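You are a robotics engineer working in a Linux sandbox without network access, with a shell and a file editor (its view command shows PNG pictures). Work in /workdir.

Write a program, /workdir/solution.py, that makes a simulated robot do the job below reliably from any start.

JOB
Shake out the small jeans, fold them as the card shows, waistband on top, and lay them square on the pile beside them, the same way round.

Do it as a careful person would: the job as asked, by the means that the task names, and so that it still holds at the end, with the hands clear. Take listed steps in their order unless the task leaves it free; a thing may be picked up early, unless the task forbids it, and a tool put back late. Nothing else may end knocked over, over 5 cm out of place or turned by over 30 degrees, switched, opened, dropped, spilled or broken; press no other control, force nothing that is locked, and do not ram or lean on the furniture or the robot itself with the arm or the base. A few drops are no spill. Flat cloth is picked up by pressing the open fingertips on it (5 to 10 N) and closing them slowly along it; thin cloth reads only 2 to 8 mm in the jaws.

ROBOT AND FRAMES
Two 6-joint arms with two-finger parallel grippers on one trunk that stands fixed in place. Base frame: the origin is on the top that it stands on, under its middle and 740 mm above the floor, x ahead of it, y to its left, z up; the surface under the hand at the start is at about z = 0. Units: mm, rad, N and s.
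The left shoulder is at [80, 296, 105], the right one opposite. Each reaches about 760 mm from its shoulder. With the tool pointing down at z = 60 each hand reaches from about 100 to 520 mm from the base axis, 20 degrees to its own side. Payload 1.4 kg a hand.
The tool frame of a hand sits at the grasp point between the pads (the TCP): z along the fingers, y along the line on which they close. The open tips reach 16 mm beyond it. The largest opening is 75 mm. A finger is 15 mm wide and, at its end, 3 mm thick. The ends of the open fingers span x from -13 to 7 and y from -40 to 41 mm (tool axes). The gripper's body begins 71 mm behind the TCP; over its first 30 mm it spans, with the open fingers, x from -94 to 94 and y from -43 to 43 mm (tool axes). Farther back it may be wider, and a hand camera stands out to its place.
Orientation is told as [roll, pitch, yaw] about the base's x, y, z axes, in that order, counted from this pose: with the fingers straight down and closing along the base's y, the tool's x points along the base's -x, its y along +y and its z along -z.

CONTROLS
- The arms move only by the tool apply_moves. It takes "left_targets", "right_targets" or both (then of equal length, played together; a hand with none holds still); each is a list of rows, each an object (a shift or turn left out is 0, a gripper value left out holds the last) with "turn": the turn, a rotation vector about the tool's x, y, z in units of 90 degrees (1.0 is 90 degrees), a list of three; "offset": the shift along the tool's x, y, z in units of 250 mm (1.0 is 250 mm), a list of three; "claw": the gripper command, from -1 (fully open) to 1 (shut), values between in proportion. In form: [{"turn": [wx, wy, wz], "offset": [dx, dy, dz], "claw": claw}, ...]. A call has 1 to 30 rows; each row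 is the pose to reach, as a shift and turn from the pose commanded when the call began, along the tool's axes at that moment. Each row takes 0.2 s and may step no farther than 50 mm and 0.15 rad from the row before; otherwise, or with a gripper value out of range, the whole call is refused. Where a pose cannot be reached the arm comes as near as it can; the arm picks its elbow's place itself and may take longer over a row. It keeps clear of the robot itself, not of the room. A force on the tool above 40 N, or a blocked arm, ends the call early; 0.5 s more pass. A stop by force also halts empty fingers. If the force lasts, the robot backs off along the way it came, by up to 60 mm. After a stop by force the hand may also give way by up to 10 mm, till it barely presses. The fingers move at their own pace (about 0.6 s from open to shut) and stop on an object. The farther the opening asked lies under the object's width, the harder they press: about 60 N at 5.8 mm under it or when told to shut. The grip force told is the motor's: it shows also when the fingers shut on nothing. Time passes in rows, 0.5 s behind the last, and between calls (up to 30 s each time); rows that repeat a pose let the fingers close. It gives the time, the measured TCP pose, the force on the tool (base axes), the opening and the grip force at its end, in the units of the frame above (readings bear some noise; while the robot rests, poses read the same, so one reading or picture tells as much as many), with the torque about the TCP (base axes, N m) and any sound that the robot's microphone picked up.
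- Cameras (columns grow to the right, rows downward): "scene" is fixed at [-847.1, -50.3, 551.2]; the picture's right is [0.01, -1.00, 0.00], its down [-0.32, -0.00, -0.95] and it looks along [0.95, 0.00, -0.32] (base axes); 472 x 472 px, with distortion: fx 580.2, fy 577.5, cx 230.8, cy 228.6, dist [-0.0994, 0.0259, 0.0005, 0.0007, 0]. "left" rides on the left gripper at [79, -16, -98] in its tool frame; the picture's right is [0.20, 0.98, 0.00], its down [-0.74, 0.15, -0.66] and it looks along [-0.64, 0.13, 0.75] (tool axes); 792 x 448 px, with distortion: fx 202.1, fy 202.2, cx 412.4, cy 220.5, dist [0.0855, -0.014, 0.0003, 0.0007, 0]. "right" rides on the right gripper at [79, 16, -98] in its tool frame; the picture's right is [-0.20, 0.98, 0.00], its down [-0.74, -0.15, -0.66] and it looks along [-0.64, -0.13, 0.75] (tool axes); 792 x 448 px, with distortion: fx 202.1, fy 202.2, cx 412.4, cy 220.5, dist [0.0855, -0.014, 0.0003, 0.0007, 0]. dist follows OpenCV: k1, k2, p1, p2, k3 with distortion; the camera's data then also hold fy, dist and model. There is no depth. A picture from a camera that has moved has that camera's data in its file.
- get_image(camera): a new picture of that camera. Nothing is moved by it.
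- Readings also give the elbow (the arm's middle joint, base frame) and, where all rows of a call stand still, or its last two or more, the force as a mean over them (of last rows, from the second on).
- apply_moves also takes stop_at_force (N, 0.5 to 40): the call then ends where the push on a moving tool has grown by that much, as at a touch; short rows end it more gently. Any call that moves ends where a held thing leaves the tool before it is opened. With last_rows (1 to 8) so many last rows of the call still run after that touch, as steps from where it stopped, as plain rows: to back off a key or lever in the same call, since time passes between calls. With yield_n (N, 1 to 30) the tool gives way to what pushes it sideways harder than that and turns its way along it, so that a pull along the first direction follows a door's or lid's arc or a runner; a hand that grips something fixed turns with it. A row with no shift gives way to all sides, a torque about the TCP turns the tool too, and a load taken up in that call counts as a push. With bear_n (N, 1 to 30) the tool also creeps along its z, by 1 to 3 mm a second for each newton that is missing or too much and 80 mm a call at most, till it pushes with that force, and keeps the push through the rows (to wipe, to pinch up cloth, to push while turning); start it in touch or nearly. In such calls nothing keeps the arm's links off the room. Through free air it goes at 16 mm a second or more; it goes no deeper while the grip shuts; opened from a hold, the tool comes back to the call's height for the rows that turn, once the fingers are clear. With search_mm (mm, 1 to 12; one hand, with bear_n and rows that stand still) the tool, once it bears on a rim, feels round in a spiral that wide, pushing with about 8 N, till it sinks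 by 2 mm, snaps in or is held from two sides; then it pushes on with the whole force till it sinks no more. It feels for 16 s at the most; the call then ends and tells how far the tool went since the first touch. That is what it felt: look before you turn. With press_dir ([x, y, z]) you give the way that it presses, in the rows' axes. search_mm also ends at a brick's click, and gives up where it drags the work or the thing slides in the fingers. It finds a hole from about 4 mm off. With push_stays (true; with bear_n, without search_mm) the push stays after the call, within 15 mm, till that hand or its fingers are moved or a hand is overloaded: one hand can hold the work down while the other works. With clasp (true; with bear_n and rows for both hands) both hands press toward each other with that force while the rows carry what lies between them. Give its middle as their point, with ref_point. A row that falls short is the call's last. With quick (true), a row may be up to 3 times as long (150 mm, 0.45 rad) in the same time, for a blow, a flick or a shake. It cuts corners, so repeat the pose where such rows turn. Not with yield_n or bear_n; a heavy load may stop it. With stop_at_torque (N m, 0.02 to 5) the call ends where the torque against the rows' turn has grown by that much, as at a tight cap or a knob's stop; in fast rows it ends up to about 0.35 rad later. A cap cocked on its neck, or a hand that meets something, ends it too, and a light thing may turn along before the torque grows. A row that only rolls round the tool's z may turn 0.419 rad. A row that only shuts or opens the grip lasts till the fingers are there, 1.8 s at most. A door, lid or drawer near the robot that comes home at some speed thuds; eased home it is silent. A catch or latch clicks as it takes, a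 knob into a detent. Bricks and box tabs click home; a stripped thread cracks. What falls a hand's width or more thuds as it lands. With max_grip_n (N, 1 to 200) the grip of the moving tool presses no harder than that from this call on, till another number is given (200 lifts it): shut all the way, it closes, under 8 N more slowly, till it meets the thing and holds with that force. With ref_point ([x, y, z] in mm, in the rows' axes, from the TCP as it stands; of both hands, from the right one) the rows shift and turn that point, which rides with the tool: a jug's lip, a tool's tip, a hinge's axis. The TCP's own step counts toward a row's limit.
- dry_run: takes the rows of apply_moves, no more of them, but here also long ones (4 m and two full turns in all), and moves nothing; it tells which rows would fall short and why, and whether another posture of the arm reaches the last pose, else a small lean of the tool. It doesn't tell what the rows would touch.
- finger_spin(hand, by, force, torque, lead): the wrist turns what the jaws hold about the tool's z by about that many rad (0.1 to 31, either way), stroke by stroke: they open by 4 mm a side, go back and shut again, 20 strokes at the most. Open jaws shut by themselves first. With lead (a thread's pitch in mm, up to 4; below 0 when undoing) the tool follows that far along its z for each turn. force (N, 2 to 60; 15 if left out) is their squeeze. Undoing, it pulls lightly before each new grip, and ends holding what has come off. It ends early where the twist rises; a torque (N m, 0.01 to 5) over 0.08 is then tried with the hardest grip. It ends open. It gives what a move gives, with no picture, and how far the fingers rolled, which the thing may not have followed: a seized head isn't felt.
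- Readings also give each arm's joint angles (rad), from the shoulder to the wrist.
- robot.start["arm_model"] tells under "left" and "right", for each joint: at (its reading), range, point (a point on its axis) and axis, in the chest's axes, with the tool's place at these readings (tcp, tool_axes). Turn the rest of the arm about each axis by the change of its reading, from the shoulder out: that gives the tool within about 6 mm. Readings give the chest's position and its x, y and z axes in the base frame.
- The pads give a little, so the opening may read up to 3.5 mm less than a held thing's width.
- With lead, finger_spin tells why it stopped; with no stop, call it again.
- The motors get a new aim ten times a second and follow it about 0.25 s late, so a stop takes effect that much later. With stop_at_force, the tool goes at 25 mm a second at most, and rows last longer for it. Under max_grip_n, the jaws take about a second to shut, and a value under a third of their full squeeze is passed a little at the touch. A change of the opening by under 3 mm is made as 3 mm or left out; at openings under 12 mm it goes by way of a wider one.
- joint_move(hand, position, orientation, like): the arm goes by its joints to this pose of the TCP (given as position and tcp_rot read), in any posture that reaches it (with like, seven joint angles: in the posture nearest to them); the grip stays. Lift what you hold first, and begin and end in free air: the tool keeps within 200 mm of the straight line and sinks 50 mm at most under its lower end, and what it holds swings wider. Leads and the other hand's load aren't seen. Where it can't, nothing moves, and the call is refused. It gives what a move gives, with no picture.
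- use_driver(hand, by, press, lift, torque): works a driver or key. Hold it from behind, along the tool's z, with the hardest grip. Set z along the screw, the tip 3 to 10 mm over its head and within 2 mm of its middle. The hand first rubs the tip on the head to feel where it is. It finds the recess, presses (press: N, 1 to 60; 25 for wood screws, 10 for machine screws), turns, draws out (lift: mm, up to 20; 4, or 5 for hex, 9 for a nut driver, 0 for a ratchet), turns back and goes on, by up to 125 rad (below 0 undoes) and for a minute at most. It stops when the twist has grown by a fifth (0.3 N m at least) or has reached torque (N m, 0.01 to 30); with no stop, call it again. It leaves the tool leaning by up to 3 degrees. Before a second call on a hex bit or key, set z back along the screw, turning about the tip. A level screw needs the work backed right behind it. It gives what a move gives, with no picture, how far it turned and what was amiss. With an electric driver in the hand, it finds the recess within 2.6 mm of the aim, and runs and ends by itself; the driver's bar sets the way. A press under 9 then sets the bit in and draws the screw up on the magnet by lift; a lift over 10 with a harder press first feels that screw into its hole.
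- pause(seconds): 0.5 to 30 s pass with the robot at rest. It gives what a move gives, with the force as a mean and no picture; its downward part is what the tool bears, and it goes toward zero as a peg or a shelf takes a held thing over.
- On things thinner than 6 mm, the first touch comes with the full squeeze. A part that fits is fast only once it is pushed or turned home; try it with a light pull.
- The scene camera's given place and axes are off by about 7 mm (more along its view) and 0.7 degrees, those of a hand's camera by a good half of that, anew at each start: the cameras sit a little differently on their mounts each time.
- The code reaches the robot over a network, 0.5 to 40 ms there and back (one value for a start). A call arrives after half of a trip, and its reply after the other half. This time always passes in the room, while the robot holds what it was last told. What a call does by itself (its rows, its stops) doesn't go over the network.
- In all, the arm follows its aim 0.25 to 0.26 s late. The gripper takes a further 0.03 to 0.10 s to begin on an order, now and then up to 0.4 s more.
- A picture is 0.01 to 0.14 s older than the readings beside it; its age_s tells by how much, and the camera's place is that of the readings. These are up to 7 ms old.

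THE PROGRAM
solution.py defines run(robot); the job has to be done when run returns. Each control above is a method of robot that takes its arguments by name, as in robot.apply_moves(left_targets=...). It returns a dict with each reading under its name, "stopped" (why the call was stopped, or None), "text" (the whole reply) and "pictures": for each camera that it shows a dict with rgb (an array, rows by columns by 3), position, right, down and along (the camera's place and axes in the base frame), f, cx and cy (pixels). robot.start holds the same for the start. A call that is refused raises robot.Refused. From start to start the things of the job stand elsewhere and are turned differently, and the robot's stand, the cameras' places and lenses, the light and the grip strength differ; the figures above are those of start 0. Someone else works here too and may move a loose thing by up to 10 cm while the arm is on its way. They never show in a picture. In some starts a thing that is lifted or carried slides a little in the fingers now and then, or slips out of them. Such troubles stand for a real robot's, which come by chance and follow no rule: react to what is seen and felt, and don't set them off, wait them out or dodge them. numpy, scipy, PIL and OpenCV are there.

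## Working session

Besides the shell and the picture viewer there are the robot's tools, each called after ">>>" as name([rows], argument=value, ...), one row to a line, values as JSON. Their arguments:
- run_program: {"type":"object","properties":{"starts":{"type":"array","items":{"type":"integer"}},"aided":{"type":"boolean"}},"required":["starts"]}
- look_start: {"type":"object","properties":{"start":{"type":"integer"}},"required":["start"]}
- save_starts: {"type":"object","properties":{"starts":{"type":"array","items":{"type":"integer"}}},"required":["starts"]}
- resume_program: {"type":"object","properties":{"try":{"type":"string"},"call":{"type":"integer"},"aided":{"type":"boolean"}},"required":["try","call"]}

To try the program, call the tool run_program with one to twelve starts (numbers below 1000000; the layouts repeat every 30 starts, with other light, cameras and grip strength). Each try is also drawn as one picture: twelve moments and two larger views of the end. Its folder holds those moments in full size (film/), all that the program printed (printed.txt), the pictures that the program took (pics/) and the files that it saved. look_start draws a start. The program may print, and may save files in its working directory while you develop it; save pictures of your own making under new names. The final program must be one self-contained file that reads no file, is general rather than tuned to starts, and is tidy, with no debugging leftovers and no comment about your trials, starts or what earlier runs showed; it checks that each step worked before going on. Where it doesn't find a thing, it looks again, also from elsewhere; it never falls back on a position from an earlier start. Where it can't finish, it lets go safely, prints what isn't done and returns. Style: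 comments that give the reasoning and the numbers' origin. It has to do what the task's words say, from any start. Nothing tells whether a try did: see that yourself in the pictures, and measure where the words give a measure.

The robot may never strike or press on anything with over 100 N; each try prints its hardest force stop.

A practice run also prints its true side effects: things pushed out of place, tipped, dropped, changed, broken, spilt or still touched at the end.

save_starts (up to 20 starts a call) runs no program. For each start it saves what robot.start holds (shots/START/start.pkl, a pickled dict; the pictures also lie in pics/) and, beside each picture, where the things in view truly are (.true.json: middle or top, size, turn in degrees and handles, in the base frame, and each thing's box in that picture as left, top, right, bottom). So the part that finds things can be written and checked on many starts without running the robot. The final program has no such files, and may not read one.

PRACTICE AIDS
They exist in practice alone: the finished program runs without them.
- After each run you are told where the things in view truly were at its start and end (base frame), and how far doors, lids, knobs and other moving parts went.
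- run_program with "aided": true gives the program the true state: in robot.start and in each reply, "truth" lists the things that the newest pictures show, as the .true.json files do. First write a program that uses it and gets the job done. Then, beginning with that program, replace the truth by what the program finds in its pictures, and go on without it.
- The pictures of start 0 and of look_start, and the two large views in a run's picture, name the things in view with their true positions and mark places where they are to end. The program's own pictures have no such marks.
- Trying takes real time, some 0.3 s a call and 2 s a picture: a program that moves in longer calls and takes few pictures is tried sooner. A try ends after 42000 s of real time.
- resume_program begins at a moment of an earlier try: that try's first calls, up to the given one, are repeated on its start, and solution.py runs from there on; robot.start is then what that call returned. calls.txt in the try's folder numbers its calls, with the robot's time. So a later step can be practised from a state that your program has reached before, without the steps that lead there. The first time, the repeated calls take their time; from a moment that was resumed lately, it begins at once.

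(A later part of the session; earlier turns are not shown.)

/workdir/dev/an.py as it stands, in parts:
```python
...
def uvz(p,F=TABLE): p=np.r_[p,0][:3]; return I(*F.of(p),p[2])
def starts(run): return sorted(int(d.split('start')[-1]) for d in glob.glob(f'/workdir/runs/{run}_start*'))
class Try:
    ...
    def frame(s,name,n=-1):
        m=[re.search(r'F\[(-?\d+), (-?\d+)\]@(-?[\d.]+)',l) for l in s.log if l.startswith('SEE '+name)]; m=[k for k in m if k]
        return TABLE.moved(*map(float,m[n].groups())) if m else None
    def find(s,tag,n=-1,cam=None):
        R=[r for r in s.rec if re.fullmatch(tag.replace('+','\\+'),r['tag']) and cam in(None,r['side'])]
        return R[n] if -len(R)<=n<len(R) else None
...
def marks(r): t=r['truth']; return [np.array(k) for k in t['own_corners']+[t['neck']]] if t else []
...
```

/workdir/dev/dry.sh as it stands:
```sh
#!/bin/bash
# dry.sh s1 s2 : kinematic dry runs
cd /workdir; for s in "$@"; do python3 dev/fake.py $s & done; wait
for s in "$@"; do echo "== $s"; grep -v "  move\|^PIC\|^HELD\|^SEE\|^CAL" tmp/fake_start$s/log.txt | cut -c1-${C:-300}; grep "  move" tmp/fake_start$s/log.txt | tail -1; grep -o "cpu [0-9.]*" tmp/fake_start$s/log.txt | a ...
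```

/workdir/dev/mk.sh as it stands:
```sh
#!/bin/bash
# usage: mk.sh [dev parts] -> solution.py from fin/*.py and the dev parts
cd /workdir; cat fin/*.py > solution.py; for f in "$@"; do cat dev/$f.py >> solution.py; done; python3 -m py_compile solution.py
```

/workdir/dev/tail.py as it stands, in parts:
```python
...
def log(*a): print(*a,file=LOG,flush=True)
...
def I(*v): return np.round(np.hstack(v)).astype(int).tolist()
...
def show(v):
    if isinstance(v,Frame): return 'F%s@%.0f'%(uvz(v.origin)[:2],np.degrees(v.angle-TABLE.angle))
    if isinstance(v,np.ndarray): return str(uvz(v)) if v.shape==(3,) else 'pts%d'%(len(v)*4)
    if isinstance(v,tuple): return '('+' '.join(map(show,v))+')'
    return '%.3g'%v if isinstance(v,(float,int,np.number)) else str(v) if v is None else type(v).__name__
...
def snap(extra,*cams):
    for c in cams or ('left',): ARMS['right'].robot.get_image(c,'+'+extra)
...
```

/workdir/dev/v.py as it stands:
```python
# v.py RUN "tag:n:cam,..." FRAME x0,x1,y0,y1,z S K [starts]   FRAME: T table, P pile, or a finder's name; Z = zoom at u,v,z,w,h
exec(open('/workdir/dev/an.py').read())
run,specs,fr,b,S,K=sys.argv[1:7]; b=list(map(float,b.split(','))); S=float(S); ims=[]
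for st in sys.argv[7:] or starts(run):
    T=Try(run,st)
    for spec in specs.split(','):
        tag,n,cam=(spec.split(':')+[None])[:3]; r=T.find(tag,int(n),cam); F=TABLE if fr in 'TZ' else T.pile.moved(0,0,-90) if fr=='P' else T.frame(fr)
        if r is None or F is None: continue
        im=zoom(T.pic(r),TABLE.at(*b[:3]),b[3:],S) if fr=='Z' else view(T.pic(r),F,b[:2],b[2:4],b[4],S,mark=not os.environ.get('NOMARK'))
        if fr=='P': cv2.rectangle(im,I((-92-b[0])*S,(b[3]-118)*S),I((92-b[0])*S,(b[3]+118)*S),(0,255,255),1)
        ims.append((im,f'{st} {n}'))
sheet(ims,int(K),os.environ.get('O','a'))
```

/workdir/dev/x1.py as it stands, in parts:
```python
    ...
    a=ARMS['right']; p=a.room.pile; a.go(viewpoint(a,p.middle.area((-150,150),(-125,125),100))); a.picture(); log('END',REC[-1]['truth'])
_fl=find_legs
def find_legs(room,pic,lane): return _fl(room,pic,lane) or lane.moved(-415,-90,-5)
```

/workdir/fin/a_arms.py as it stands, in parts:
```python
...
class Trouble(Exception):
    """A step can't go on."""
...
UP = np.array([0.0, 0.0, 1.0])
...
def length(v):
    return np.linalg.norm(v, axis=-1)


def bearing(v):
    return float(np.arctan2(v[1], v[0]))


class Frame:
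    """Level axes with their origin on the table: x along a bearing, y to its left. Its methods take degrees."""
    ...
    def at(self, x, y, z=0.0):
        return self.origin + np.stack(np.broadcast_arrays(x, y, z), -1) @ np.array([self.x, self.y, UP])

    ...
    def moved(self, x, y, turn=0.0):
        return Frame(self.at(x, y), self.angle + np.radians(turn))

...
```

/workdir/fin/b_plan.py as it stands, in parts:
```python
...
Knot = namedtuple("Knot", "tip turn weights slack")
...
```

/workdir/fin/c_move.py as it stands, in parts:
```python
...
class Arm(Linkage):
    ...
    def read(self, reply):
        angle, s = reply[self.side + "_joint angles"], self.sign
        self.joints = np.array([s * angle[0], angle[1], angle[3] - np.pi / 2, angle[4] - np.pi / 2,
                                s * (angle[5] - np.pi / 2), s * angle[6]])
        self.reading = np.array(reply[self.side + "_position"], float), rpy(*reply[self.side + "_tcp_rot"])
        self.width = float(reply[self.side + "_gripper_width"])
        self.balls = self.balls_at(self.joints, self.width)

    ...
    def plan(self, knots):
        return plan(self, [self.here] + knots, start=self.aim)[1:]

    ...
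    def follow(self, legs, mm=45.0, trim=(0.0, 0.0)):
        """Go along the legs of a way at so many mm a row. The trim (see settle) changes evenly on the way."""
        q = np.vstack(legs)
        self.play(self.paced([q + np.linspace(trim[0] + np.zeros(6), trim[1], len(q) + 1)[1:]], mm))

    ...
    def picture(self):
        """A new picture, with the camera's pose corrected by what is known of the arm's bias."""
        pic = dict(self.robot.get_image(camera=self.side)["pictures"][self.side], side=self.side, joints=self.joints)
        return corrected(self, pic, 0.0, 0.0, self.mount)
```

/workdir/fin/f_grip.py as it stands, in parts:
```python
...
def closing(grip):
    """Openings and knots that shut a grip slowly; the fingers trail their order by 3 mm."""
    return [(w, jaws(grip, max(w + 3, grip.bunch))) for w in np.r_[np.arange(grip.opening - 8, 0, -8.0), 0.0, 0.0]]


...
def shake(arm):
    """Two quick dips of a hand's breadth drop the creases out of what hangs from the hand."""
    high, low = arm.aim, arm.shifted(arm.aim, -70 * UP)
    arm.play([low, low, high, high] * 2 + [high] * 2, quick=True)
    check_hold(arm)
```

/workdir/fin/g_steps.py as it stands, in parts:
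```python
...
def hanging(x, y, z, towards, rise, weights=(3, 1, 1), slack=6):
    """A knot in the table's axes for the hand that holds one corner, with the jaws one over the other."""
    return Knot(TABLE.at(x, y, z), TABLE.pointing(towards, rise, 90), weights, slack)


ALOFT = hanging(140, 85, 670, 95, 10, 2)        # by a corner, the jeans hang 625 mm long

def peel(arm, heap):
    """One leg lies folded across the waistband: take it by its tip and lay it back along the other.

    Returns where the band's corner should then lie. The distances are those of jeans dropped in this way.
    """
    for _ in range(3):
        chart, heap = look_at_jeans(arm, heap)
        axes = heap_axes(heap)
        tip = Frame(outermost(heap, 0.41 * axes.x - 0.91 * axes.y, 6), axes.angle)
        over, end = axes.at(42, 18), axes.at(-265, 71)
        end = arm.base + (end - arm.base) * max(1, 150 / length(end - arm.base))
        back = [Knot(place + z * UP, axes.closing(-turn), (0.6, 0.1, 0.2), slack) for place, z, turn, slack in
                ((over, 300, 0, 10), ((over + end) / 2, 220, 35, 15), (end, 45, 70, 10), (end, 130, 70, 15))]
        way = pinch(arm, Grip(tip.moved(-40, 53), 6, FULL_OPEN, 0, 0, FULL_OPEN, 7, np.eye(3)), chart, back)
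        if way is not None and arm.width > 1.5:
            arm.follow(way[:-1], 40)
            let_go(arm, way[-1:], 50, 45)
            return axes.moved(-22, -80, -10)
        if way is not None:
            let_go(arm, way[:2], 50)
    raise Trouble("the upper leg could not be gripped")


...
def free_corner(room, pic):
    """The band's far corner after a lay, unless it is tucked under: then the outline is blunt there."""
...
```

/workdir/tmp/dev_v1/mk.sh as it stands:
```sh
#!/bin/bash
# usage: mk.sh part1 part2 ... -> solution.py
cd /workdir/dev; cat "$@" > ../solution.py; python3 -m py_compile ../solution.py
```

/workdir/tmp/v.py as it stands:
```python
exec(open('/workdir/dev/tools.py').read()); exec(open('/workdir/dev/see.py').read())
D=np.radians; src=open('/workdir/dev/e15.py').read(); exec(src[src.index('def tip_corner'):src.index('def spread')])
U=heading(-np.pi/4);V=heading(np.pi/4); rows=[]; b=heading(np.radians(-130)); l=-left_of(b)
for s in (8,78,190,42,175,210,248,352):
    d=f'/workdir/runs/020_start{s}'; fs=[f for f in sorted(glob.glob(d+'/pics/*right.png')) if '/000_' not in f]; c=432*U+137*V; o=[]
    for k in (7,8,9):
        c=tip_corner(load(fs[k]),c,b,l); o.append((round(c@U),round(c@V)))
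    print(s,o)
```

View /workdir/tmp/a.png

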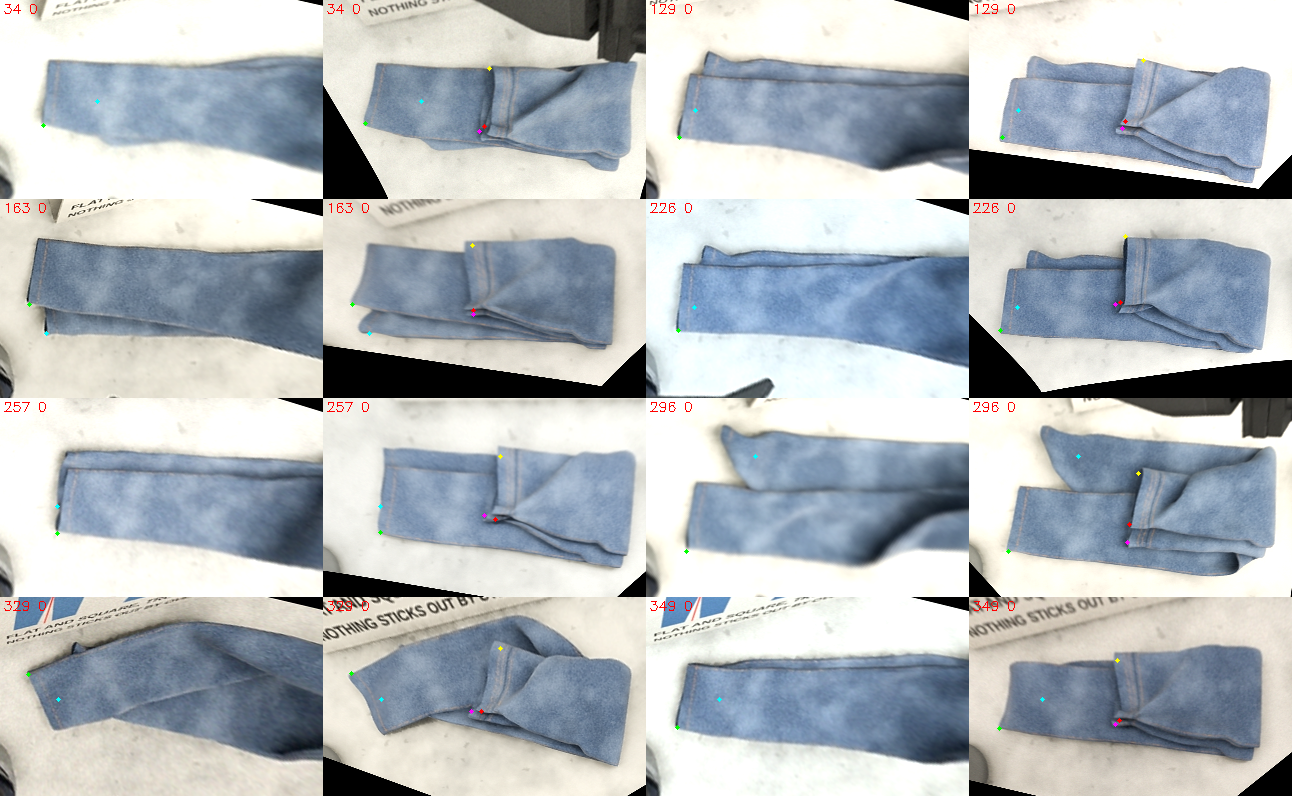

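View /workdir/tmp/b.png

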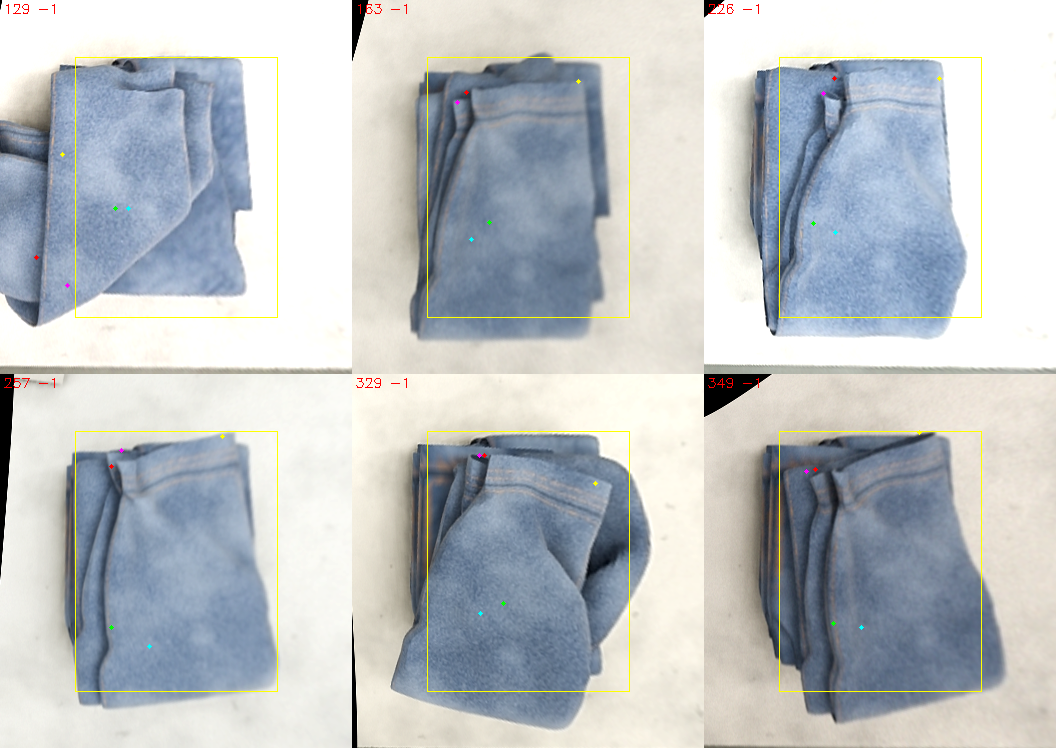

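```bash
cd /workdir; cat > dev/q2.py <<'EOF'
exec(open('/workdir/dev/an.py').read())
run=sys.argv[1]
for st in starts(run):
    T=Try(run,st); F=T.frame('find_legs'); L=T.frame('lane_in')
    if not F: continue
    h=T.find('run+hang',-1,'left'); m=marks(h); O=Frame((0,0),L.angle); print(st,T.log[0],'hang B',uvz(m[2]-h['tip'],O),'A',uvz(m[3]-h['tip'],O),'N',uvz(m[4]-h['tip'],O),'hems',uvz(m[0]-h['tip']*[1,1,0],O),uvz(m[1]-h['tip']*[1,1,0],O))
    for r in [T.find('fold_waist_back+f'),T.find('fold_waist_back+free')]+[r for r in T.rec if r['tag']=='lay_on_pile.pinch+shut']:
        print('   ',r['tag'][-6:],'tip',uvz(r['tip'],F),'B,A,N',[uvz(k,F) for k in marks(r)[2:]],r['width'],[uvz(k,F)[:2] for k in r['truth']['corners']])
EOF
python3 dev/q2.py 028; grep "reach" runs/028_start296/log.txt | cut -c1-400; grep "plan lay_on" runs/028_start296/log.txt | cut -c1-300;  NOMARK=1 python3 dev/v.py 028 "lay_on_pile.pinch:0" find_legs 120,330,-30,200,25 1.3 4
```

```text
34 PAR az 150 fold 0 hang B [6, -2, -6] A [0, -4, 1] N [47, 39, -31] hems [6, -28, 2] [44, -72, 10]
    back+f tip [200, 47, 39] B,A,N [[190, 38, 51], [187, 40, 43], [184, 129, 43]] 7.1 [[7, 2], [405, 25], [374, 191], [0, 103]]
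    k+free tip [208, 11, 156] B,A,N [[194, 40, 38], [188, 32, 23], [181, 134, 39]] 32.2 [[7, 2], [409, 25], [377, 193], [0, 103]]
129 PAR az 150 fold 1 hang B [-6, 4, 6] A [-1, -1, 6] N [-4, 93, -32] hems [-52, -61, 17] [13, -49, 17]
    back+f tip [198, 47, 39] B,A,N [[188, 48, 41], [188, 42, 45], [213, 143, 33]] 5.9 [[-2, 4], [397, -30], [411, 143], [38, 146]]
    k+free tip [205, 12, 154] B,A,N [[193, 46, 26], [189, 36, 26], [213, 147, 31]] 31.9 [[-2, 4], [403, -31], [414, 144], [38, 146]]
    h+shut tip [199, 80, 9] B,A,N [[192, 51, 21], [196, 35, 22], [210, 143, 22]] 8.0 [[27, 30], [404, -32], [411, 143], [78, 154]]
    h+shut tip [201, 80, 10] B,A,N [[211, 41, 23], [212, 28, 24], [220, 140, 25]] 8.7 [[63, 24], [424, -30], [428, 145], [112, 143]]
    h+shut tip [200, 79, 8] B,A,N [[221, 41, 24], [222, 23, 22], [225, 140, 26]] 10.1 [[78, 38], [434, -28], [439, 148], [127, 145]]
163 PAR az 170 fold 1 hang B [12, -3, 4] A [10, -6, 6] N [60, 22, -39] hems [-18, -41, 26] [6, -100, 37]
    back+f tip [199, 45, 36] B,A,N [[195, 35, 50], [196, 37, 44], [193, 143, 28]] 5.2 [[28, 2], [419, -9], [418, 141], [18, 150]]
    k+free tip [207, 8, 149] B,A,N [[195, 41, 37], [195, 35, 26], [192, 146, 27]] 32.2 [[28, 2], [419, -9], [418, 144], [17, 150]]
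    h+shut tip [205, 82, 13] B,A,N [[207, 44, 40], [203, 39, 26], [191, 144, 27]] 10.2 [[60, 13], [407, -16], [418, 141], [62, 152]]
226 PAR az 150 fold 1 hang B [-7, 5, 6] A [-7, 3, 15] N [71, 38, -36] hems [-84, -51, 36] [-6, -59, 22]
    back+f tip [198, 49, 39] B,A,N [[191, 51, 38], [181, 52, 33], [194, 155, 20]] 4.0 [[-1, 5], [410, -6], [421, 141], [9, 110]]
    k+free tip [204, 11, 150] B,A,N [[191, 57, 26], [182, 54, 16], [194, 164, 16]] 32.0 [[-1, 5], [409, -5], [424, 141], [9, 110]]
    h+shut tip [204, 84, 15] B,A,N [[204, 59, 35], [200, 53, 24], [190, 158, 20]] 10.4 [[34, 43], [412, -3], [422, 143], [67, 144]]
257 PAR az 170 fold 2 hang B [12, -4, 2] A [-5, -2, 22] N [7, 77, -26] hems [-61, -107, 43] [-16, -73, 19]
    back+f tip [193, 52, 45] B,A,N [[181, 38, 59], [165, 54, 40], [184, 139, 36]] 6.2 [[3, 0], [391, -12], [392, 160], [4, 131]]
    k+free tip [197, 13, 154] B,A,N [[185, 41, 40], [168, 45, 18], [182, 143, 34]] 32.2 [[3, 0], [392, -14], [396, 161], [4, 131]]
    h+shut tip [202, 82, 14] B,A,N [[206, 38, 46], [188, 51, 37], [189, 138, 49]] 11.6 [[45, 3], [390, -13], [392, 161], [42, 129]]
296 PAR az 134 fold 2 hang B [-13, -3, 4] A [-7, -10, 3] N [36, 61, -21] hems [-135, -24, 26] [13, -41, 18]
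    back+f tip [192, 54, 41] B,A,N [[187, 55, 41], [186, 46, 48], [195, 142, 11]] 8.0 [[-3, -1], [399, 31], [396, 207], [35, 198]]
    k+free tip [196, 22, 159] B,A,N [[187, 58, 20], [187, 30, 11], [194, 142, 10]] 32.1 [[-3, -1], [399, 30], [400, 207], [35, 198]]
349 PAR az 170 fold 2 hang B [4, 2, -9] A [0, -1, -2] N [15, 75, -26] hems [-65, -76, 21] [31, -64, 19]
    back+f tip [193, 50, 40] B,A,N [[182, 38, 51], [180, 40, 43], [179, 133, 37]] 6.8 [[-3, 8], [398, 1], [390, 171], [6, 112]]
    k+free tip [202, 17, 157] B,A,N [[188, 40, 40], [183, 34, 27], [175, 137, 34]] 31.9 [[-3, 8], [401, 1], [396, 172], [6, 112]]
    h+shut tip [201, 90, 19] B,A,N [[207, 45, 48], [194, 39, 37], [185, 138, 56]] 13.6 [[36, 38], [396, 0], [391, 172], [61, 139]]
  move lay_on_pile.stroke r 11 t 172.8 cpu 0.0 wall 2201 tip [311, 52, 8] err [-4, 25, 14] F [0, 1, 6] w 18.1  right hand out of reach, approached as far as the arm can: row 7 (row 7: the arm would meet the robot's body; short by 4.0 mm and 0.017 rad)
  move lay_on_pile.stroke r 2 t 174.1 cpu 0.0 wall 2230 tip [316, 56, 13] err [1, 29, 19] F [-2, 0, 9] w 9.2  right hand out of reach, approached as far as the arm can: row 1 (row 1: the arm would meet the robot's body; short by 27.0 mm and 0.087 rad)
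<run_path>.Trouble: the right arm was stopped (a pose was out of reach)
<run_path>.Trouble: the right arm was stopped (a pose was out of reach)
  plan lay_on_pile.pinch gap [7] tip [0, 0, 0, 0, 0, 0, 0, 0, 0, 0, 0, 0, 0, 0, 0, 0, 0] turn ['2/1/1', '2/1/2', '4/4/4', '4/1/3', '6/2/6', '4/4/5', '1/6/6', '14/2/14', '16/4/17', '7/2/7', '4/1/4', '10/2/10', '14/7/15', '16/7/17', '19/7/20', '24/9/26', '29/12/29']
```

View /workdir/tmp/a.png

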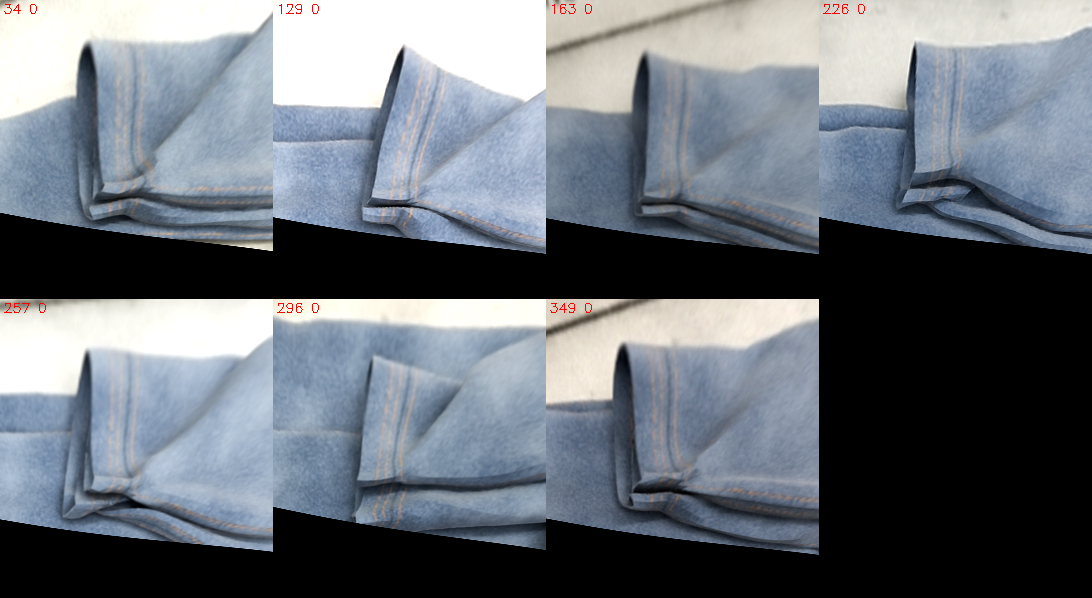

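```bash
cd /workdir && python3 - <<'EOF'
p='/workdir/fin/g_steps.py'; s=open(p).read()
s=s.replace('''        over, end = axes.at(42, 18), axes.at(-265, 71)
        end = arm.base + (end - arm.base) * max(1, 150 / length(end - arm.base))
''','''        over, end = axes.at(42, 18), peel_end(arm, axes)
''').replace('''def peel(arm, heap):''','''def peel_end(arm, axes):
    return axes.at(-265, 71)


def peel(arm, heap):''')
open(p,'w').write(s)
EOF
cat > dev/x2.py <<'EOF'
def peel_end(arm,axes):
    if length(axes.at(-265,71)-arm.base)>140: return axes.at(-265,71)
    far,angles,r=[(235,range(165,260,2),150),(262,range(125,0,-2),170),(267,range(103,0,-2),170)][N%3]
    a=next(a for a in angles if length(axes.moved(0,0,a).at(far,0)-arm.base)>r); e=axes.moved(0,0,a).at(far,0); log('PEEL',N%3,a,uvz(e)); return e
VL={1:[(200,105,480,80,-10),(320,120,340,70,-50),(420,125,235,90,-85),(440,10,185,90,-70),(455,-80,130,90,-55),(462,-150,40,90,-50)],
    3:[(200,105,480,110,-10),(320,120,340,110,-50),(425,120,215,105,-85),(445,10,165,95,-70),(455,-95,90,90,-55),(465,-185,35,90,-50)],
    5:[(220,115,480,110,-10),(380,130,350,110,-45),(520,130,235,120,-70),(505,20,170,120,-70),(480,-80,110,105,-60),(470,-170,35,90,-50)],
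    6:[(200,105,480,60,-10),(350,120,340,50,-50),(480,135,200,60,-80),(430,40,150,70,-75),(420,-70,110,80,-60),(470,-170,35,90,-50)]}
def spread(arm):
    for j in range(4):
        v=[1,3,5,6][(N+j)%4]; lay=VL[v]; shake(arm); snap('k','right')
        way = arm.plan([hanging(*k, 0.5, 11) for k in lay[:2]] + [hanging(*k) for k in lay[2:-1]] + [hanging(*lay[-1], (10, 2, 2), 3)])
        for part in (way[:2],way[2:3],way[3:4],way[4:]): arm.follow(part,36); snap('k','right')
        r=free_corner(arm.room,arm.other.picture()); log('LAY',v,I(length(np.subtract(*REC[-1]['truth']['own_corners'][2:]))),show(r))
        if j<3: arm.follow(arm.plan([hanging(430, -20, 250, 90, -50, 0.5, 10), hanging(300, 60, 480, 85, -10, 0.5, 10), ALOFT]))
    raise Trouble('stop')
EOF
dev/mk.sh tail x2 && C=170 dev/dry.sh 32 254 | grep "PEEL\|plan peel\|plan spread\|move\|Trou"; C=170 dev/dry.sh 2 301 | grep "PEEL\|plan peel\|Trou"
```

```text
crash solution.Trouble: stop
crash solution.Trouble: stop
PEEL 1 111 [84, -169, 0]
  plan peel.pinch gap [7] tip [0, 0, 0, 0, 0, 0, 3, 2, 2] turn ['2/3/4', '0/0/0', '0/0/0', '0/0/0', '1/0/1', '14/35/36', '26/32/26', '49/60/31', '51/54/31']
  plan spread gap [26] tip [0, 0, 0, 0, 0, 0, 0] turn ['2/1/2', '4/9/9', '9/4/9', '5/16/17', '2/2/2', '3/2/4', '1/7/7']
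  plan spread gap [19] tip [0, 0, 0, 0] turn ['1/1/1', '7/5/8', '5/5/7', '18/5/18']
  plan spread gap [37] tip [0, 0, 0, 0, 0, 0, 0] turn ['1/1/2', '2/6/6', '7/6/9', '16/12/20', '6/3/7', '0/0/1', '0/5/5']
  plan spread gap [19] tip [0, 0, 0, 0] turn ['1/1/1', '7/5/8', '5/5/7', '18/5/18']
  plan spread gap [18] tip [0, 0, 0, 0, 0, 0, 0] turn ['2/1/2', '27/11/29', '6/5/5', '2/11/11', '3/2/4', '3/4/5', '2/8/8']
  plan spread gap [19] tip [0, 0, 0, 0] turn ['1/1/1', '7/4/8', '5/6/7', '18/5/18']
  plan spread gap [22] tip [0, 0, 0, 0, 0, 0, 0] turn ['1/1/1', '15/9/17', '8/6/4', '4/16/17', '2/2/3', '1/6/6', '1/5/5']
    raise Trouble('stop')
solution.Trouble: stop
  move spread r 7 t 108.5 cpu 0.0 wall 15 tip [462, -150, 40] err [0, 0, 0] F [0, 0, 0] w 3.0 
PEEL 2 103 [62, -140, 0]
  plan peel.pinch gap [14] tip [0, 0, 0, 0, 0, 0, 2, 1, 1] turn ['2/3/4', '0/0/0', '0/0/0', '0/0/0', '1/0/0', '16/35/36', '22/27/26', '54/62/28', '44/55/39']
  plan spread gap [20] tip [0, 0, 0, 0, 0, 0, 0] turn ['0/1/1', '14/9/17', '7/6/4', '4/16/17', '2/2/3', '1/6/6', '1/5/5']
  plan spread gap [19] tip [0, 0, 0, 0] turn ['1/1/1', '7/4/8', '5/6/7', '18/5/18']
  plan spread gap [33] tip [0, 0, 0, 0, 0, 0, 0] turn ['1/1/1', '2/9/8', '8/5/9', '5/16/17', '2/2/2', '3/2/4', '1/7/7']
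  plan spread gap [19] tip [0, 0, 0, 0] turn ['1/1/1', '7/5/8', '5/5/7', '18/5/18']
  plan spread gap [37] tip [0, 0, 0, 0, 0, 0, 0] turn ['1/1/2', '2/6/6', '7/6/9', '16/12/20', '6/3/7', '0/0/1', '0/5/5']
  plan spread gap [19] tip [0, 0, 0, 0] turn ['1/1/1', '7/5/8', '5/5/7', '18/5/18']
  plan spread gap [18] tip [0, 0, 0, 0, 0, 0, 0] turn ['2/1/2', '27/11/29', '6/5/5', '2/11/11', '3/2/4', '3/4/5', '2/8/8']
    raise Trouble('stop')
solution.Trouble: stop
  move spread r 8 t 107.7 cpu 0.0 wall 15 tip [470, -170, 35] err [0, 0, 0] F [0, 0, 0] w 3.0 
crash solution.Trouble: stop
crash solution.Trouble: stop
PEEL 0 189 [390, -102, 0]
  plan peel.pinch gap [23] tip [0, 0, 0, 0, 0, 0, 1, 0, 0] turn ['2/3/4', '0/0/0', '0/0/0', '0/0/0', '1/0/0', '6/36/36', '10/26/27', '3/8/8', '7/1/7']
    raise Trouble('stop')
solution.Trouble: stop
PEEL 1 105 [80, -171, 0]
  plan peel.pinch gap [8] tip [0, 0, 0, 0, 0, 0, 5, 2, 2] turn ['2/3/4', '0/0/0', '0/0/0', '0/0/0', '1/0/0', '15/35/38', '39/47/27', '50/61/33', '51/55/32']
    raise Trouble('stop')
solution.Trouble: stop
```

```bash
cd /workdir && python3 - <<'EOF'
p='/workdir/fin/g_steps.py'; s=open(p).read()
s=s.replace('''        back = [Knot(place + z * UP, axes.closing(-turn), (0.6, 0.1, 0.2), slack) for place, z, turn, slack in
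                ((over, 300, 0, 10), ((over + end) / 2, 220, 35, 15), (end, 45, 70, 10), (end, 130, 70, 15))]
''','''        swing = np.clip(np.degrees(bearing(end - arm.base) - bearing(over - arm.base)), -70, 70)
        back = [Knot(place + z * UP, axes.closing(k * swing), (0.6, 0.1, 0.2), slack) for place, z, k, slack in
                ((over, 300, 0, 10), ((over + end) / 2, 220, 0.5, 15), (end, 45, 1, 10), (end, 130, 1, 15))]
''')
open(p,'w').write(s)
EOF
dev/mk.sh tail x2 && C=170 dev/dry.sh 32 254 | grep "PEEL\|plan peel\|Trou"
```

```text
crash solution.Trouble: stop
crash solution.Trouble: stop
PEEL 1 111 [84, -169, 0]
  plan peel.pinch gap [24] tip [0, 0, 0, 0, 0, 0, 1, 1, 0] turn ['2/3/4', '0/0/0', '0/0/0', '0/0/0', '1/0/0', '13/33/35', '12/21/24', '5/6/7', '2/14/14']
    raise Trouble('stop')
solution.Trouble: stop
PEEL 2 103 [62, -140, 0]
  plan peel.pinch gap [23] tip [0, 0, 0, 0, 0, 0, 0, 1, 0] turn ['2/3/4', '0/0/0', '0/0/0', '0/0/0', '1/0/0', '14/33/36', '9/22/24', '7/13/14', '2/20/20']
    raise Trouble('stop')
solution.Trouble: stop
```

>>> run_program(starts=[2,32,62,97,127,157,194,224,254,66,301,341], aided=true)

```text
start 2: the program ran to its end; ended at 134 s after 117 calls; force stops 0; side effects: kid jeans is still touched; picture: runs/029_start2/film.png
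truly, at the start (base frame, mm): small jeans middle [198.0, -84.0, 19.0], its own corners (two of the hem, then the upper outer ends) [[123.0, -365.0, 10.0], [282.0, -135.0, 5.0], [270.0, -137.0, 8.0], [200.0, -41.0, 2.0]], the middle of its top edge [286.0, -42.0, 3.0], 39% lying open; folded small jeans middle [494.0, -481.0, 64.0], turned -45.0 degrees; folded small jeans middle [484.0, -484.0, 39.0], turned -44.0 degrees; folded small jeans middle [495.0, -481.0, 13.0], turned -46.0 degrees; jeans folding card middle [465.0, 30.0, 133.0], turned -46.0 degrees
truly, at the end (base frame, mm): small jeans middle [241.0, -162.0, 16.0], its own corners (two of the hem, then the upper outer ends) [[68.0, -77.0, 9.0], [183.0, 99.0, 8.0], [220.0, -451.0, 35.0], [389.0, -314.0, 7.0]], the middle of its top edge [293.0, -386.0, 6.0], 46% lying open; folded small jeans middle [484.0, -484.0, 39.0], turned -44.0 degrees; folded small jeans middle [494.0, -481.0, 64.0], turned -45.0 degrees; folded small jeans middle [495.0, -481.0, 13.0], turned -46.0 degrees; jeans folding card middle [465.0, 30.0, 133.0], turned -46.0 degrees
crash <run_path>.Trouble: stop

start 32: the program ran to its end; ended at 135 s after 118 calls; force stops 0; side effects: kid jeans is still touched; picture: runs/029_start32/film.png
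truly, at the start (base frame, mm): small jeans middle [198.0, -84.0, 19.0], its own corners (two of the hem, then the upper outer ends) [[123.0, -365.0, 10.0], [282.0, -135.0, 5.0], [270.0, -137.0, 8.0], [200.0, -41.0, 2.0]], the middle of its top edge [286.0, -42.0, 3.0], 39% lying open; folded small jeans middle [494.0, -481.0, 64.0], turned -45.0 degrees; folded small jeans middle [484.0, -484.0, 39.0], turned -44.0 degrees; folded small jeans middle [495.0, -481.0, 13.0], turned -46.0 degrees; jeans folding card middle [465.0, 30.0, 133.0], turned -46.0 degrees
truly, at the end (base frame, mm): small jeans middle [242.0, -161.0, 18.0], its own corners (two of the hem, then the upper outer ends) [[103.0, -109.0, 10.0], [156.0, 68.0, 2.0], [232.0, -435.0, 40.0], [384.0, -288.0, 6.0]], the middle of its top edge [298.0, -361.0, 6.0], 41% lying open; folded small jeans middle [484.0, -484.0, 39.0], turned -44.0 degrees; folded small jeans middle [494.0, -481.0, 64.0], turned -45.0 degrees; folded small jeans middle [495.0, -481.0, 13.0], turned -46.0 degrees; jeans folding card middle [465.0, 30.0, 133.0], turned -46.0 degrees
crash <run_path>.Trouble: stop

start 62: the program ran to its end; ended at 65 s after 39 calls; force stops 0; side effects: none; picture: runs/029_start62/film.png
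truly, at the start (base frame, mm): small jeans middle [198.0, -84.0, 19.0], its own corners (two of the hem, then the upper outer ends) [[123.0, -365.0, 10.0], [282.0, -135.0, 5.0], [270.0, -137.0, 8.0], [200.0, -41.0, 2.0]], the middle of its top edge [286.0, -42.0, 3.0], 39% lying open; folded small jeans middle [494.0, -481.0, 64.0], turned -45.0 degrees; folded small jeans middle [484.0, -484.0, 39.0], turned -44.0 degrees; folded small jeans middle [495.0, -481.0, 13.0], turned -46.0 degrees; jeans folding card middle [465.0, 30.0, 133.0], turned -46.0 degrees
truly, at the end (base frame, mm): small jeans middle [136.0, -102.0, 13.0], its own corners (two of the hem, then the upper outer ends) [[123.0, -365.0, 9.0], [-87.0, -202.0, 25.0], [269.0, -138.0, 11.0], [200.0, -41.0, 2.0]], the middle of its top edge [286.0, -43.0, 4.0], 53% lying open; jeans folding card middle [465.0, 30.0, 133.0], turned -46.0 degrees
crash <run_path>.Trouble: the waistband was not found

start 97: the program ran to its end; ended at 136 s after 117 calls; force stops 0; side effects: kid jeans is still touched; picture: runs/029_start97/film.png
truly, at the start (base frame, mm): small jeans middle [212.0, -90.0, 19.0], its own corners (two of the hem, then the upper outer ends) [[151.0, -375.0, 10.0], [299.0, -137.0, 5.0], [287.0, -139.0, 8.0], [212.0, -47.0, 2.0]], the middle of its top edge [298.0, -44.0, 3.0], 39% lying open; folded small jeans middle [494.0, -481.0, 64.0], turned -45.0 degrees; jeans folding card middle [551.0, -126.0, 133.0], turned -46.0 degrees; folded small jeans middle [484.0, -484.0, 39.0], turned -44.0 degrees; folded small jeans middle [495.0, -481.0, 13.0], turned -46.0 degrees
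truly, at the end (base frame, mm): small jeans middle [244.0, -164.0, 17.0], its own corners (two of the hem, then the upper outer ends) [[73.0, -75.0, 10.0], [159.0, 72.0, 1.0], [221.0, -455.0, 38.0], [400.0, -322.0, 13.0]], the middle of its top edge [308.0, -394.0, 11.0], 45% lying open; folded small jeans middle [484.0, -484.0, 39.0], turned -44.0 degrees; folded small jeans middle [494.0, -481.0, 64.0], turned -45.0 degrees; folded small jeans middle [495.0, -481.0, 13.0], turned -46.0 degrees
crash <run_path>.Trouble: stop

start 127: the program ran to its end; ended at 136 s after 116 calls; force stops 0; side effects: kid jeans is still touched; picture: runs/029_start127/film.png
truly, at the start (base frame, mm): small jeans middle [212.0, -90.0, 19.0], its own corners (two of the hem, then the upper outer ends) [[151.0, -375.0, 10.0], [299.0, -137.0, 5.0], [287.0, -139.0, 8.0], [212.0, -47.0, 2.0]], the middle of its top edge [298.0, -44.0, 3.0], 39% lying open; folded small jeans middle [494.0, -481.0, 64.0], turned -45.0 degrees; jeans folding card middle [551.0, -126.0, 133.0], turned -46.0 degrees; folded small jeans middle [484.0, -484.0, 39.0], turned -44.0 degrees; folded small jeans middle [495.0, -481.0, 13.0], turned -46.0 degrees
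truly, at the end (base frame, mm): small jeans middle [237.0, -169.0, 15.0], its own corners (two of the hem, then the upper outer ends) [[72.0, -119.0, 9.0], [144.0, 63.0, 2.0], [217.0, -448.0, 34.0], [387.0, -305.0, 6.0]], the middle of its top edge [295.0, -382.0, 9.0], 47% lying open; folded small jeans middle [484.0, -484.0, 39.0], turned -44.0 degrees; folded small jeans middle [494.0, -481.0, 64.0], turned -45.0 degrees; folded small jeans middle [495.0, -481.0, 13.0], turned -46.0 degrees
crash <run_path>.Trouble: stop

start 157: the program ran to its end; ended at 138 s after 119 calls; force stops 0; side effects: kid jeans is still touched; picture: runs/029_start157/film.png
truly, at the start (base frame, mm): small jeans middle [212.0, -90.0, 19.0], its own corners (two of the hem, then the upper outer ends) [[151.0, -375.0, 10.0], [299.0, -137.0, 5.0], [287.0, -139.0, 8.0], [212.0, -47.0, 2.0]], the middle of its top edge [298.0, -44.0, 3.0], 39% lying open; folded small jeans middle [494.0, -481.0, 64.0], turned -45.0 degrees; jeans folding card middle [551.0, -126.0, 133.0], turned -46.0 degrees; folded small jeans middle [484.0, -484.0, 39.0], turned -44.0 degrees; folded small jeans middle [495.0, -481.0, 13.0], turned -46.0 degrees
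truly, at the end (base frame, mm): small jeans middle [234.0, -165.0, 18.0], its own corners (two of the hem, then the upper outer ends) [[104.0, -122.0, 9.0], [180.0, 74.0, 7.0], [228.0, -440.0, 48.0], [388.0, -290.0, 8.0]], the middle of its top edge [297.0, -367.0, 7.0], 42% lying open; folded small jeans middle [484.0, -484.0, 39.0], turned -44.0 degrees; folded small jeans middle [494.0, -481.0, 64.0], turned -45.0 degrees; folded small jeans middle [495.0, -481.0, 13.0], turned -46.0 degrees; jeans folding card middle [551.0, -126.0, 133.0], turned -46.0 degrees
crash <run_path>.Trouble: stop

start 194: the program ran to its end; ended at 60 s after 38 calls; force stops 0; side effects: none; picture: runs/029_start194/film.png
truly, at the start (base frame, mm): small jeans middle [220.0, -109.0, 19.0], its own corners (two of the hem, then the upper outer ends) [[117.0, -382.0, 10.0], [299.0, -169.0, 5.0], [286.0, -169.0, 8.0], [226.0, -67.0, 2.0]], the middle of its top edge [311.0, -77.0, 3.0], 39% lying open; folded small jeans middle [494.0, -481.0, 64.0], turned -45.0 degrees; folded small jeans middle [484.0, -484.0, 39.0], turned -44.0 degrees; folded small jeans middle [495.0, -481.0, 13.0], turned -46.0 degrees; jeans folding card middle [475.0, -13.0, 133.0], turned -44.0 degrees
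truly, at the end (base frame, mm): small jeans middle [211.0, -155.0, 15.0], its own corners (two of the hem, then the upper outer ends) [[118.0, -382.0, 9.0], [163.0, -385.0, 8.0], [284.0, -172.0, 11.0], [226.0, -67.0, 2.0]], the middle of its top edge [312.0, -80.0, 4.0], 38% lying open; jeans folding card middle [475.0, -13.0, 133.0], turned -44.0 degrees
crash <run_path>.Trouble: the waistband was not found

start 224: the program ran to its end; ended at 134 s after 117 calls; force stops 0; side effects: kid jeans is still touched; picture: runs/029_start224/film.png
truly, at the start (base frame, mm): small jeans middle [220.0, -109.0, 19.0], its own corners (two of the hem, then the upper outer ends) [[117.0, -382.0, 10.0], [299.0, -169.0, 5.0], [286.0, -169.0, 8.0], [226.0, -67.0, 2.0]], the middle of its top edge [311.0, -77.0, 3.0], 39% lying open; folded small jeans middle [494.0, -481.0, 64.0], turned -45.0 degrees; folded small jeans middle [484.0, -484.0, 39.0], turned -44.0 degrees; folded small jeans middle [495.0, -481.0, 13.0], turned -46.0 degrees; jeans folding card middle [475.0, -13.0, 133.0], turned -44.0 degrees
truly, at the end (base frame, mm): small jeans middle [246.0, -181.0, 15.0], its own corners (two of the hem, then the upper outer ends) [[74.0, -108.0, 9.0], [170.0, 68.0, 7.0], [220.0, -455.0, 35.0], [390.0, -322.0, 9.0]], the middle of its top edge [296.0, -394.0, 10.0], 45% lying open; folded small jeans middle [484.0, -484.0, 39.0], turned -44.0 degrees; folded small jeans middle [494.0, -481.0, 64.0], turned -45.0 degrees; folded small jeans middle [495.0, -481.0, 13.0], turned -46.0 degrees; jeans folding card middle [475.0, -13.0, 133.0], turned -44.0 degrees
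crash <run_path>.Trouble: stop

start 254: the program ran to its end; ended at 136 s after 119 calls; force stops 0; side effects: kid jeans is still touched; picture: runs/029_start254/film.png
truly, at the start (base frame, mm): small jeans middle [220.0, -109.0, 19.0], its own corners (two of the hem, then the upper outer ends) [[117.0, -382.0, 10.0], [299.0, -169.0, 5.0], [286.0, -169.0, 8.0], [226.0, -67.0, 2.0]], the middle of its top edge [311.0, -77.0, 3.0], 39% lying open; folded small jeans middle [494.0, -481.0, 64.0], turned -45.0 degrees; folded small jeans middle [484.0, -484.0, 39.0], turned -44.0 degrees; folded small jeans middle [495.0, -481.0, 13.0], turned -46.0 degrees; jeans folding card middle [475.0, -13.0, 133.0], turned -44.0 degrees
truly, at the end (base frame, mm): small jeans middle [243.0, -175.0, 16.0], its own corners (two of the hem, then the upper outer ends) [[80.0, -107.0, 9.0], [159.0, 68.0, 2.0], [219.0, -453.0, 33.0], [378.0, -306.0, 11.0]], the middle of its top edge [290.0, -385.0, 9.0], 43% lying open; folded small jeans middle [484.0, -484.0, 39.0], turned -44.0 degrees; folded small jeans middle [494.0, -481.0, 64.0], turned -45.0 degrees; folded small jeans middle [495.0, -481.0, 13.0], turned -46.0 degrees; jeans folding card middle [475.0, -13.0, 133.0], turned -44.0 degrees
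crash <run_path>.Trouble: stop

start 66: the program ran to its end; ended at 135 s after 117 calls; force stops 0; side effects: kid jeans is still touched; picture: runs/029_start66/film.png
truly, at the start (base frame, mm): small jeans middle [215.0, -147.0, 19.0], its own corners (two of the hem, then the upper outer ends) [[260.0, -434.0, 10.0], [313.0, -160.0, 5.0], [302.0, -166.0, 8.0], [200.0, -107.0, 2.0]], the middle of its top edge [279.0, -73.0, 3.0], 39% lying open; folded small jeans middle [494.0, -481.0, 64.0], turned -45.0 degrees; folded small jeans middle [484.0, -484.0, 39.0], turned -44.0 degrees; folded small jeans middle [495.0, -481.0, 13.0], turned -46.0 degrees; jeans folding card middle [449.0, 6.0, 133.0], turned -49.0 degrees
truly, at the end (base frame, mm): small jeans middle [240.0, -179.0, 17.0], its own corners (two of the hem, then the upper outer ends) [[93.0, -112.0, 9.0], [168.0, 72.0, 11.0], [208.0, -464.0, 41.0], [389.0, -338.0, 4.0]], the middle of its top edge [289.0, -406.0, 7.0], 46% lying open; folded small jeans middle [484.0, -484.0, 39.0], turned -44.0 degrees; folded small jeans middle [494.0, -481.0, 64.0], turned -45.0 degrees; folded small jeans middle [495.0, -481.0, 13.0], turned -46.0 degrees; jeans folding card middle [449.0, 6.0, 133.0], turned -49.0 degrees
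crash <run_path>.Trouble: stop

start 301: the program ran to its end; ended at 137 s after 117 calls; force stops 0; side effects: kid jeans is still touched; picture: runs/029_start301/film.png
truly, at the start (base frame, mm): small jeans middle [201.0, -115.0, 19.0], its own corners (two of the hem, then the upper outer ends) [[120.0, -395.0, 10.0], [284.0, -168.0, 5.0], [272.0, -169.0, 8.0], [204.0, -72.0, 2.0]], the middle of its top edge [290.0, -75.0, 3.0], 39% lying open; folded small jeans middle [494.0, -481.0, 64.0], turned -45.0 degrees; folded small jeans middle [484.0, -484.0, 39.0], turned -44.0 degrees; folded small jeans middle [495.0, -481.0, 13.0], turned -46.0 degrees; jeans folding card middle [471.0, 2.0, 133.0], turned -45.0 degrees
truly, at the end (base frame, mm): small jeans middle [235.0, -183.0, 16.0], its own corners (two of the hem, then the upper outer ends) [[71.0, -109.0, 9.0], [166.0, 65.0, 4.0], [209.0, -462.0, 35.0], [378.0, -329.0, 3.0]], the middle of its top edge [280.0, -398.0, 6.0], 45% lying open; folded small jeans middle [484.0, -484.0, 39.0], turned -44.0 degrees; folded small jeans middle [494.0, -481.0, 64.0], turned -45.0 degrees; folded small jeans middle [495.0, -481.0, 13.0], turned -46.0 degrees; jeans folding card middle [471.0, 2.0, 133.0], turned -45.0 degrees
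crash <run_path>.Trouble: stop

start 341: the program ran to its end; ended at 136 s after 117 calls; force stops 0; side effects: kid jeans is still touched; picture: runs/029_start341/film.png
truly, at the start (base frame, mm): small jeans middle [210.0, -84.0, 19.0], its own corners (two of the hem, then the upper outer ends) [[161.0, -371.0, 10.0], [299.0, -128.0, 5.0], [287.0, -130.0, 8.0], [209.0, -41.0, 2.0]], the middle of its top edge [294.0, -35.0, 3.0], 39% lying open; folded small jeans middle [494.0, -481.0, 64.0], turned -45.0 degrees; jeans folding card middle [552.0, -133.0, 133.0], turned -48.0 degrees; folded small jeans middle [484.0, -484.0, 39.0], turned -44.0 degrees; folded small jeans middle [495.0, -481.0, 13.0], turned -46.0 degrees
truly, at the end (base frame, mm): small jeans middle [247.0, -183.0, 15.0], its own corners (two of the hem, then the upper outer ends) [[76.0, -121.0, 9.0], [159.0, 59.0, 2.0], [222.0, -459.0, 37.0], [401.0, -333.0, 4.0]], the middle of its top edge [305.0, -402.0, 12.0], 47% lying open; folded small jeans middle [484.0, -484.0, 39.0], turned -44.0 degrees; folded small jeans middle [494.0, -481.0, 64.0], turned -45.0 degrees; folded small jeans middle [495.0, -481.0, 13.0], turned -46.0 degrees
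crash <run_path>.Trouble: stop
```

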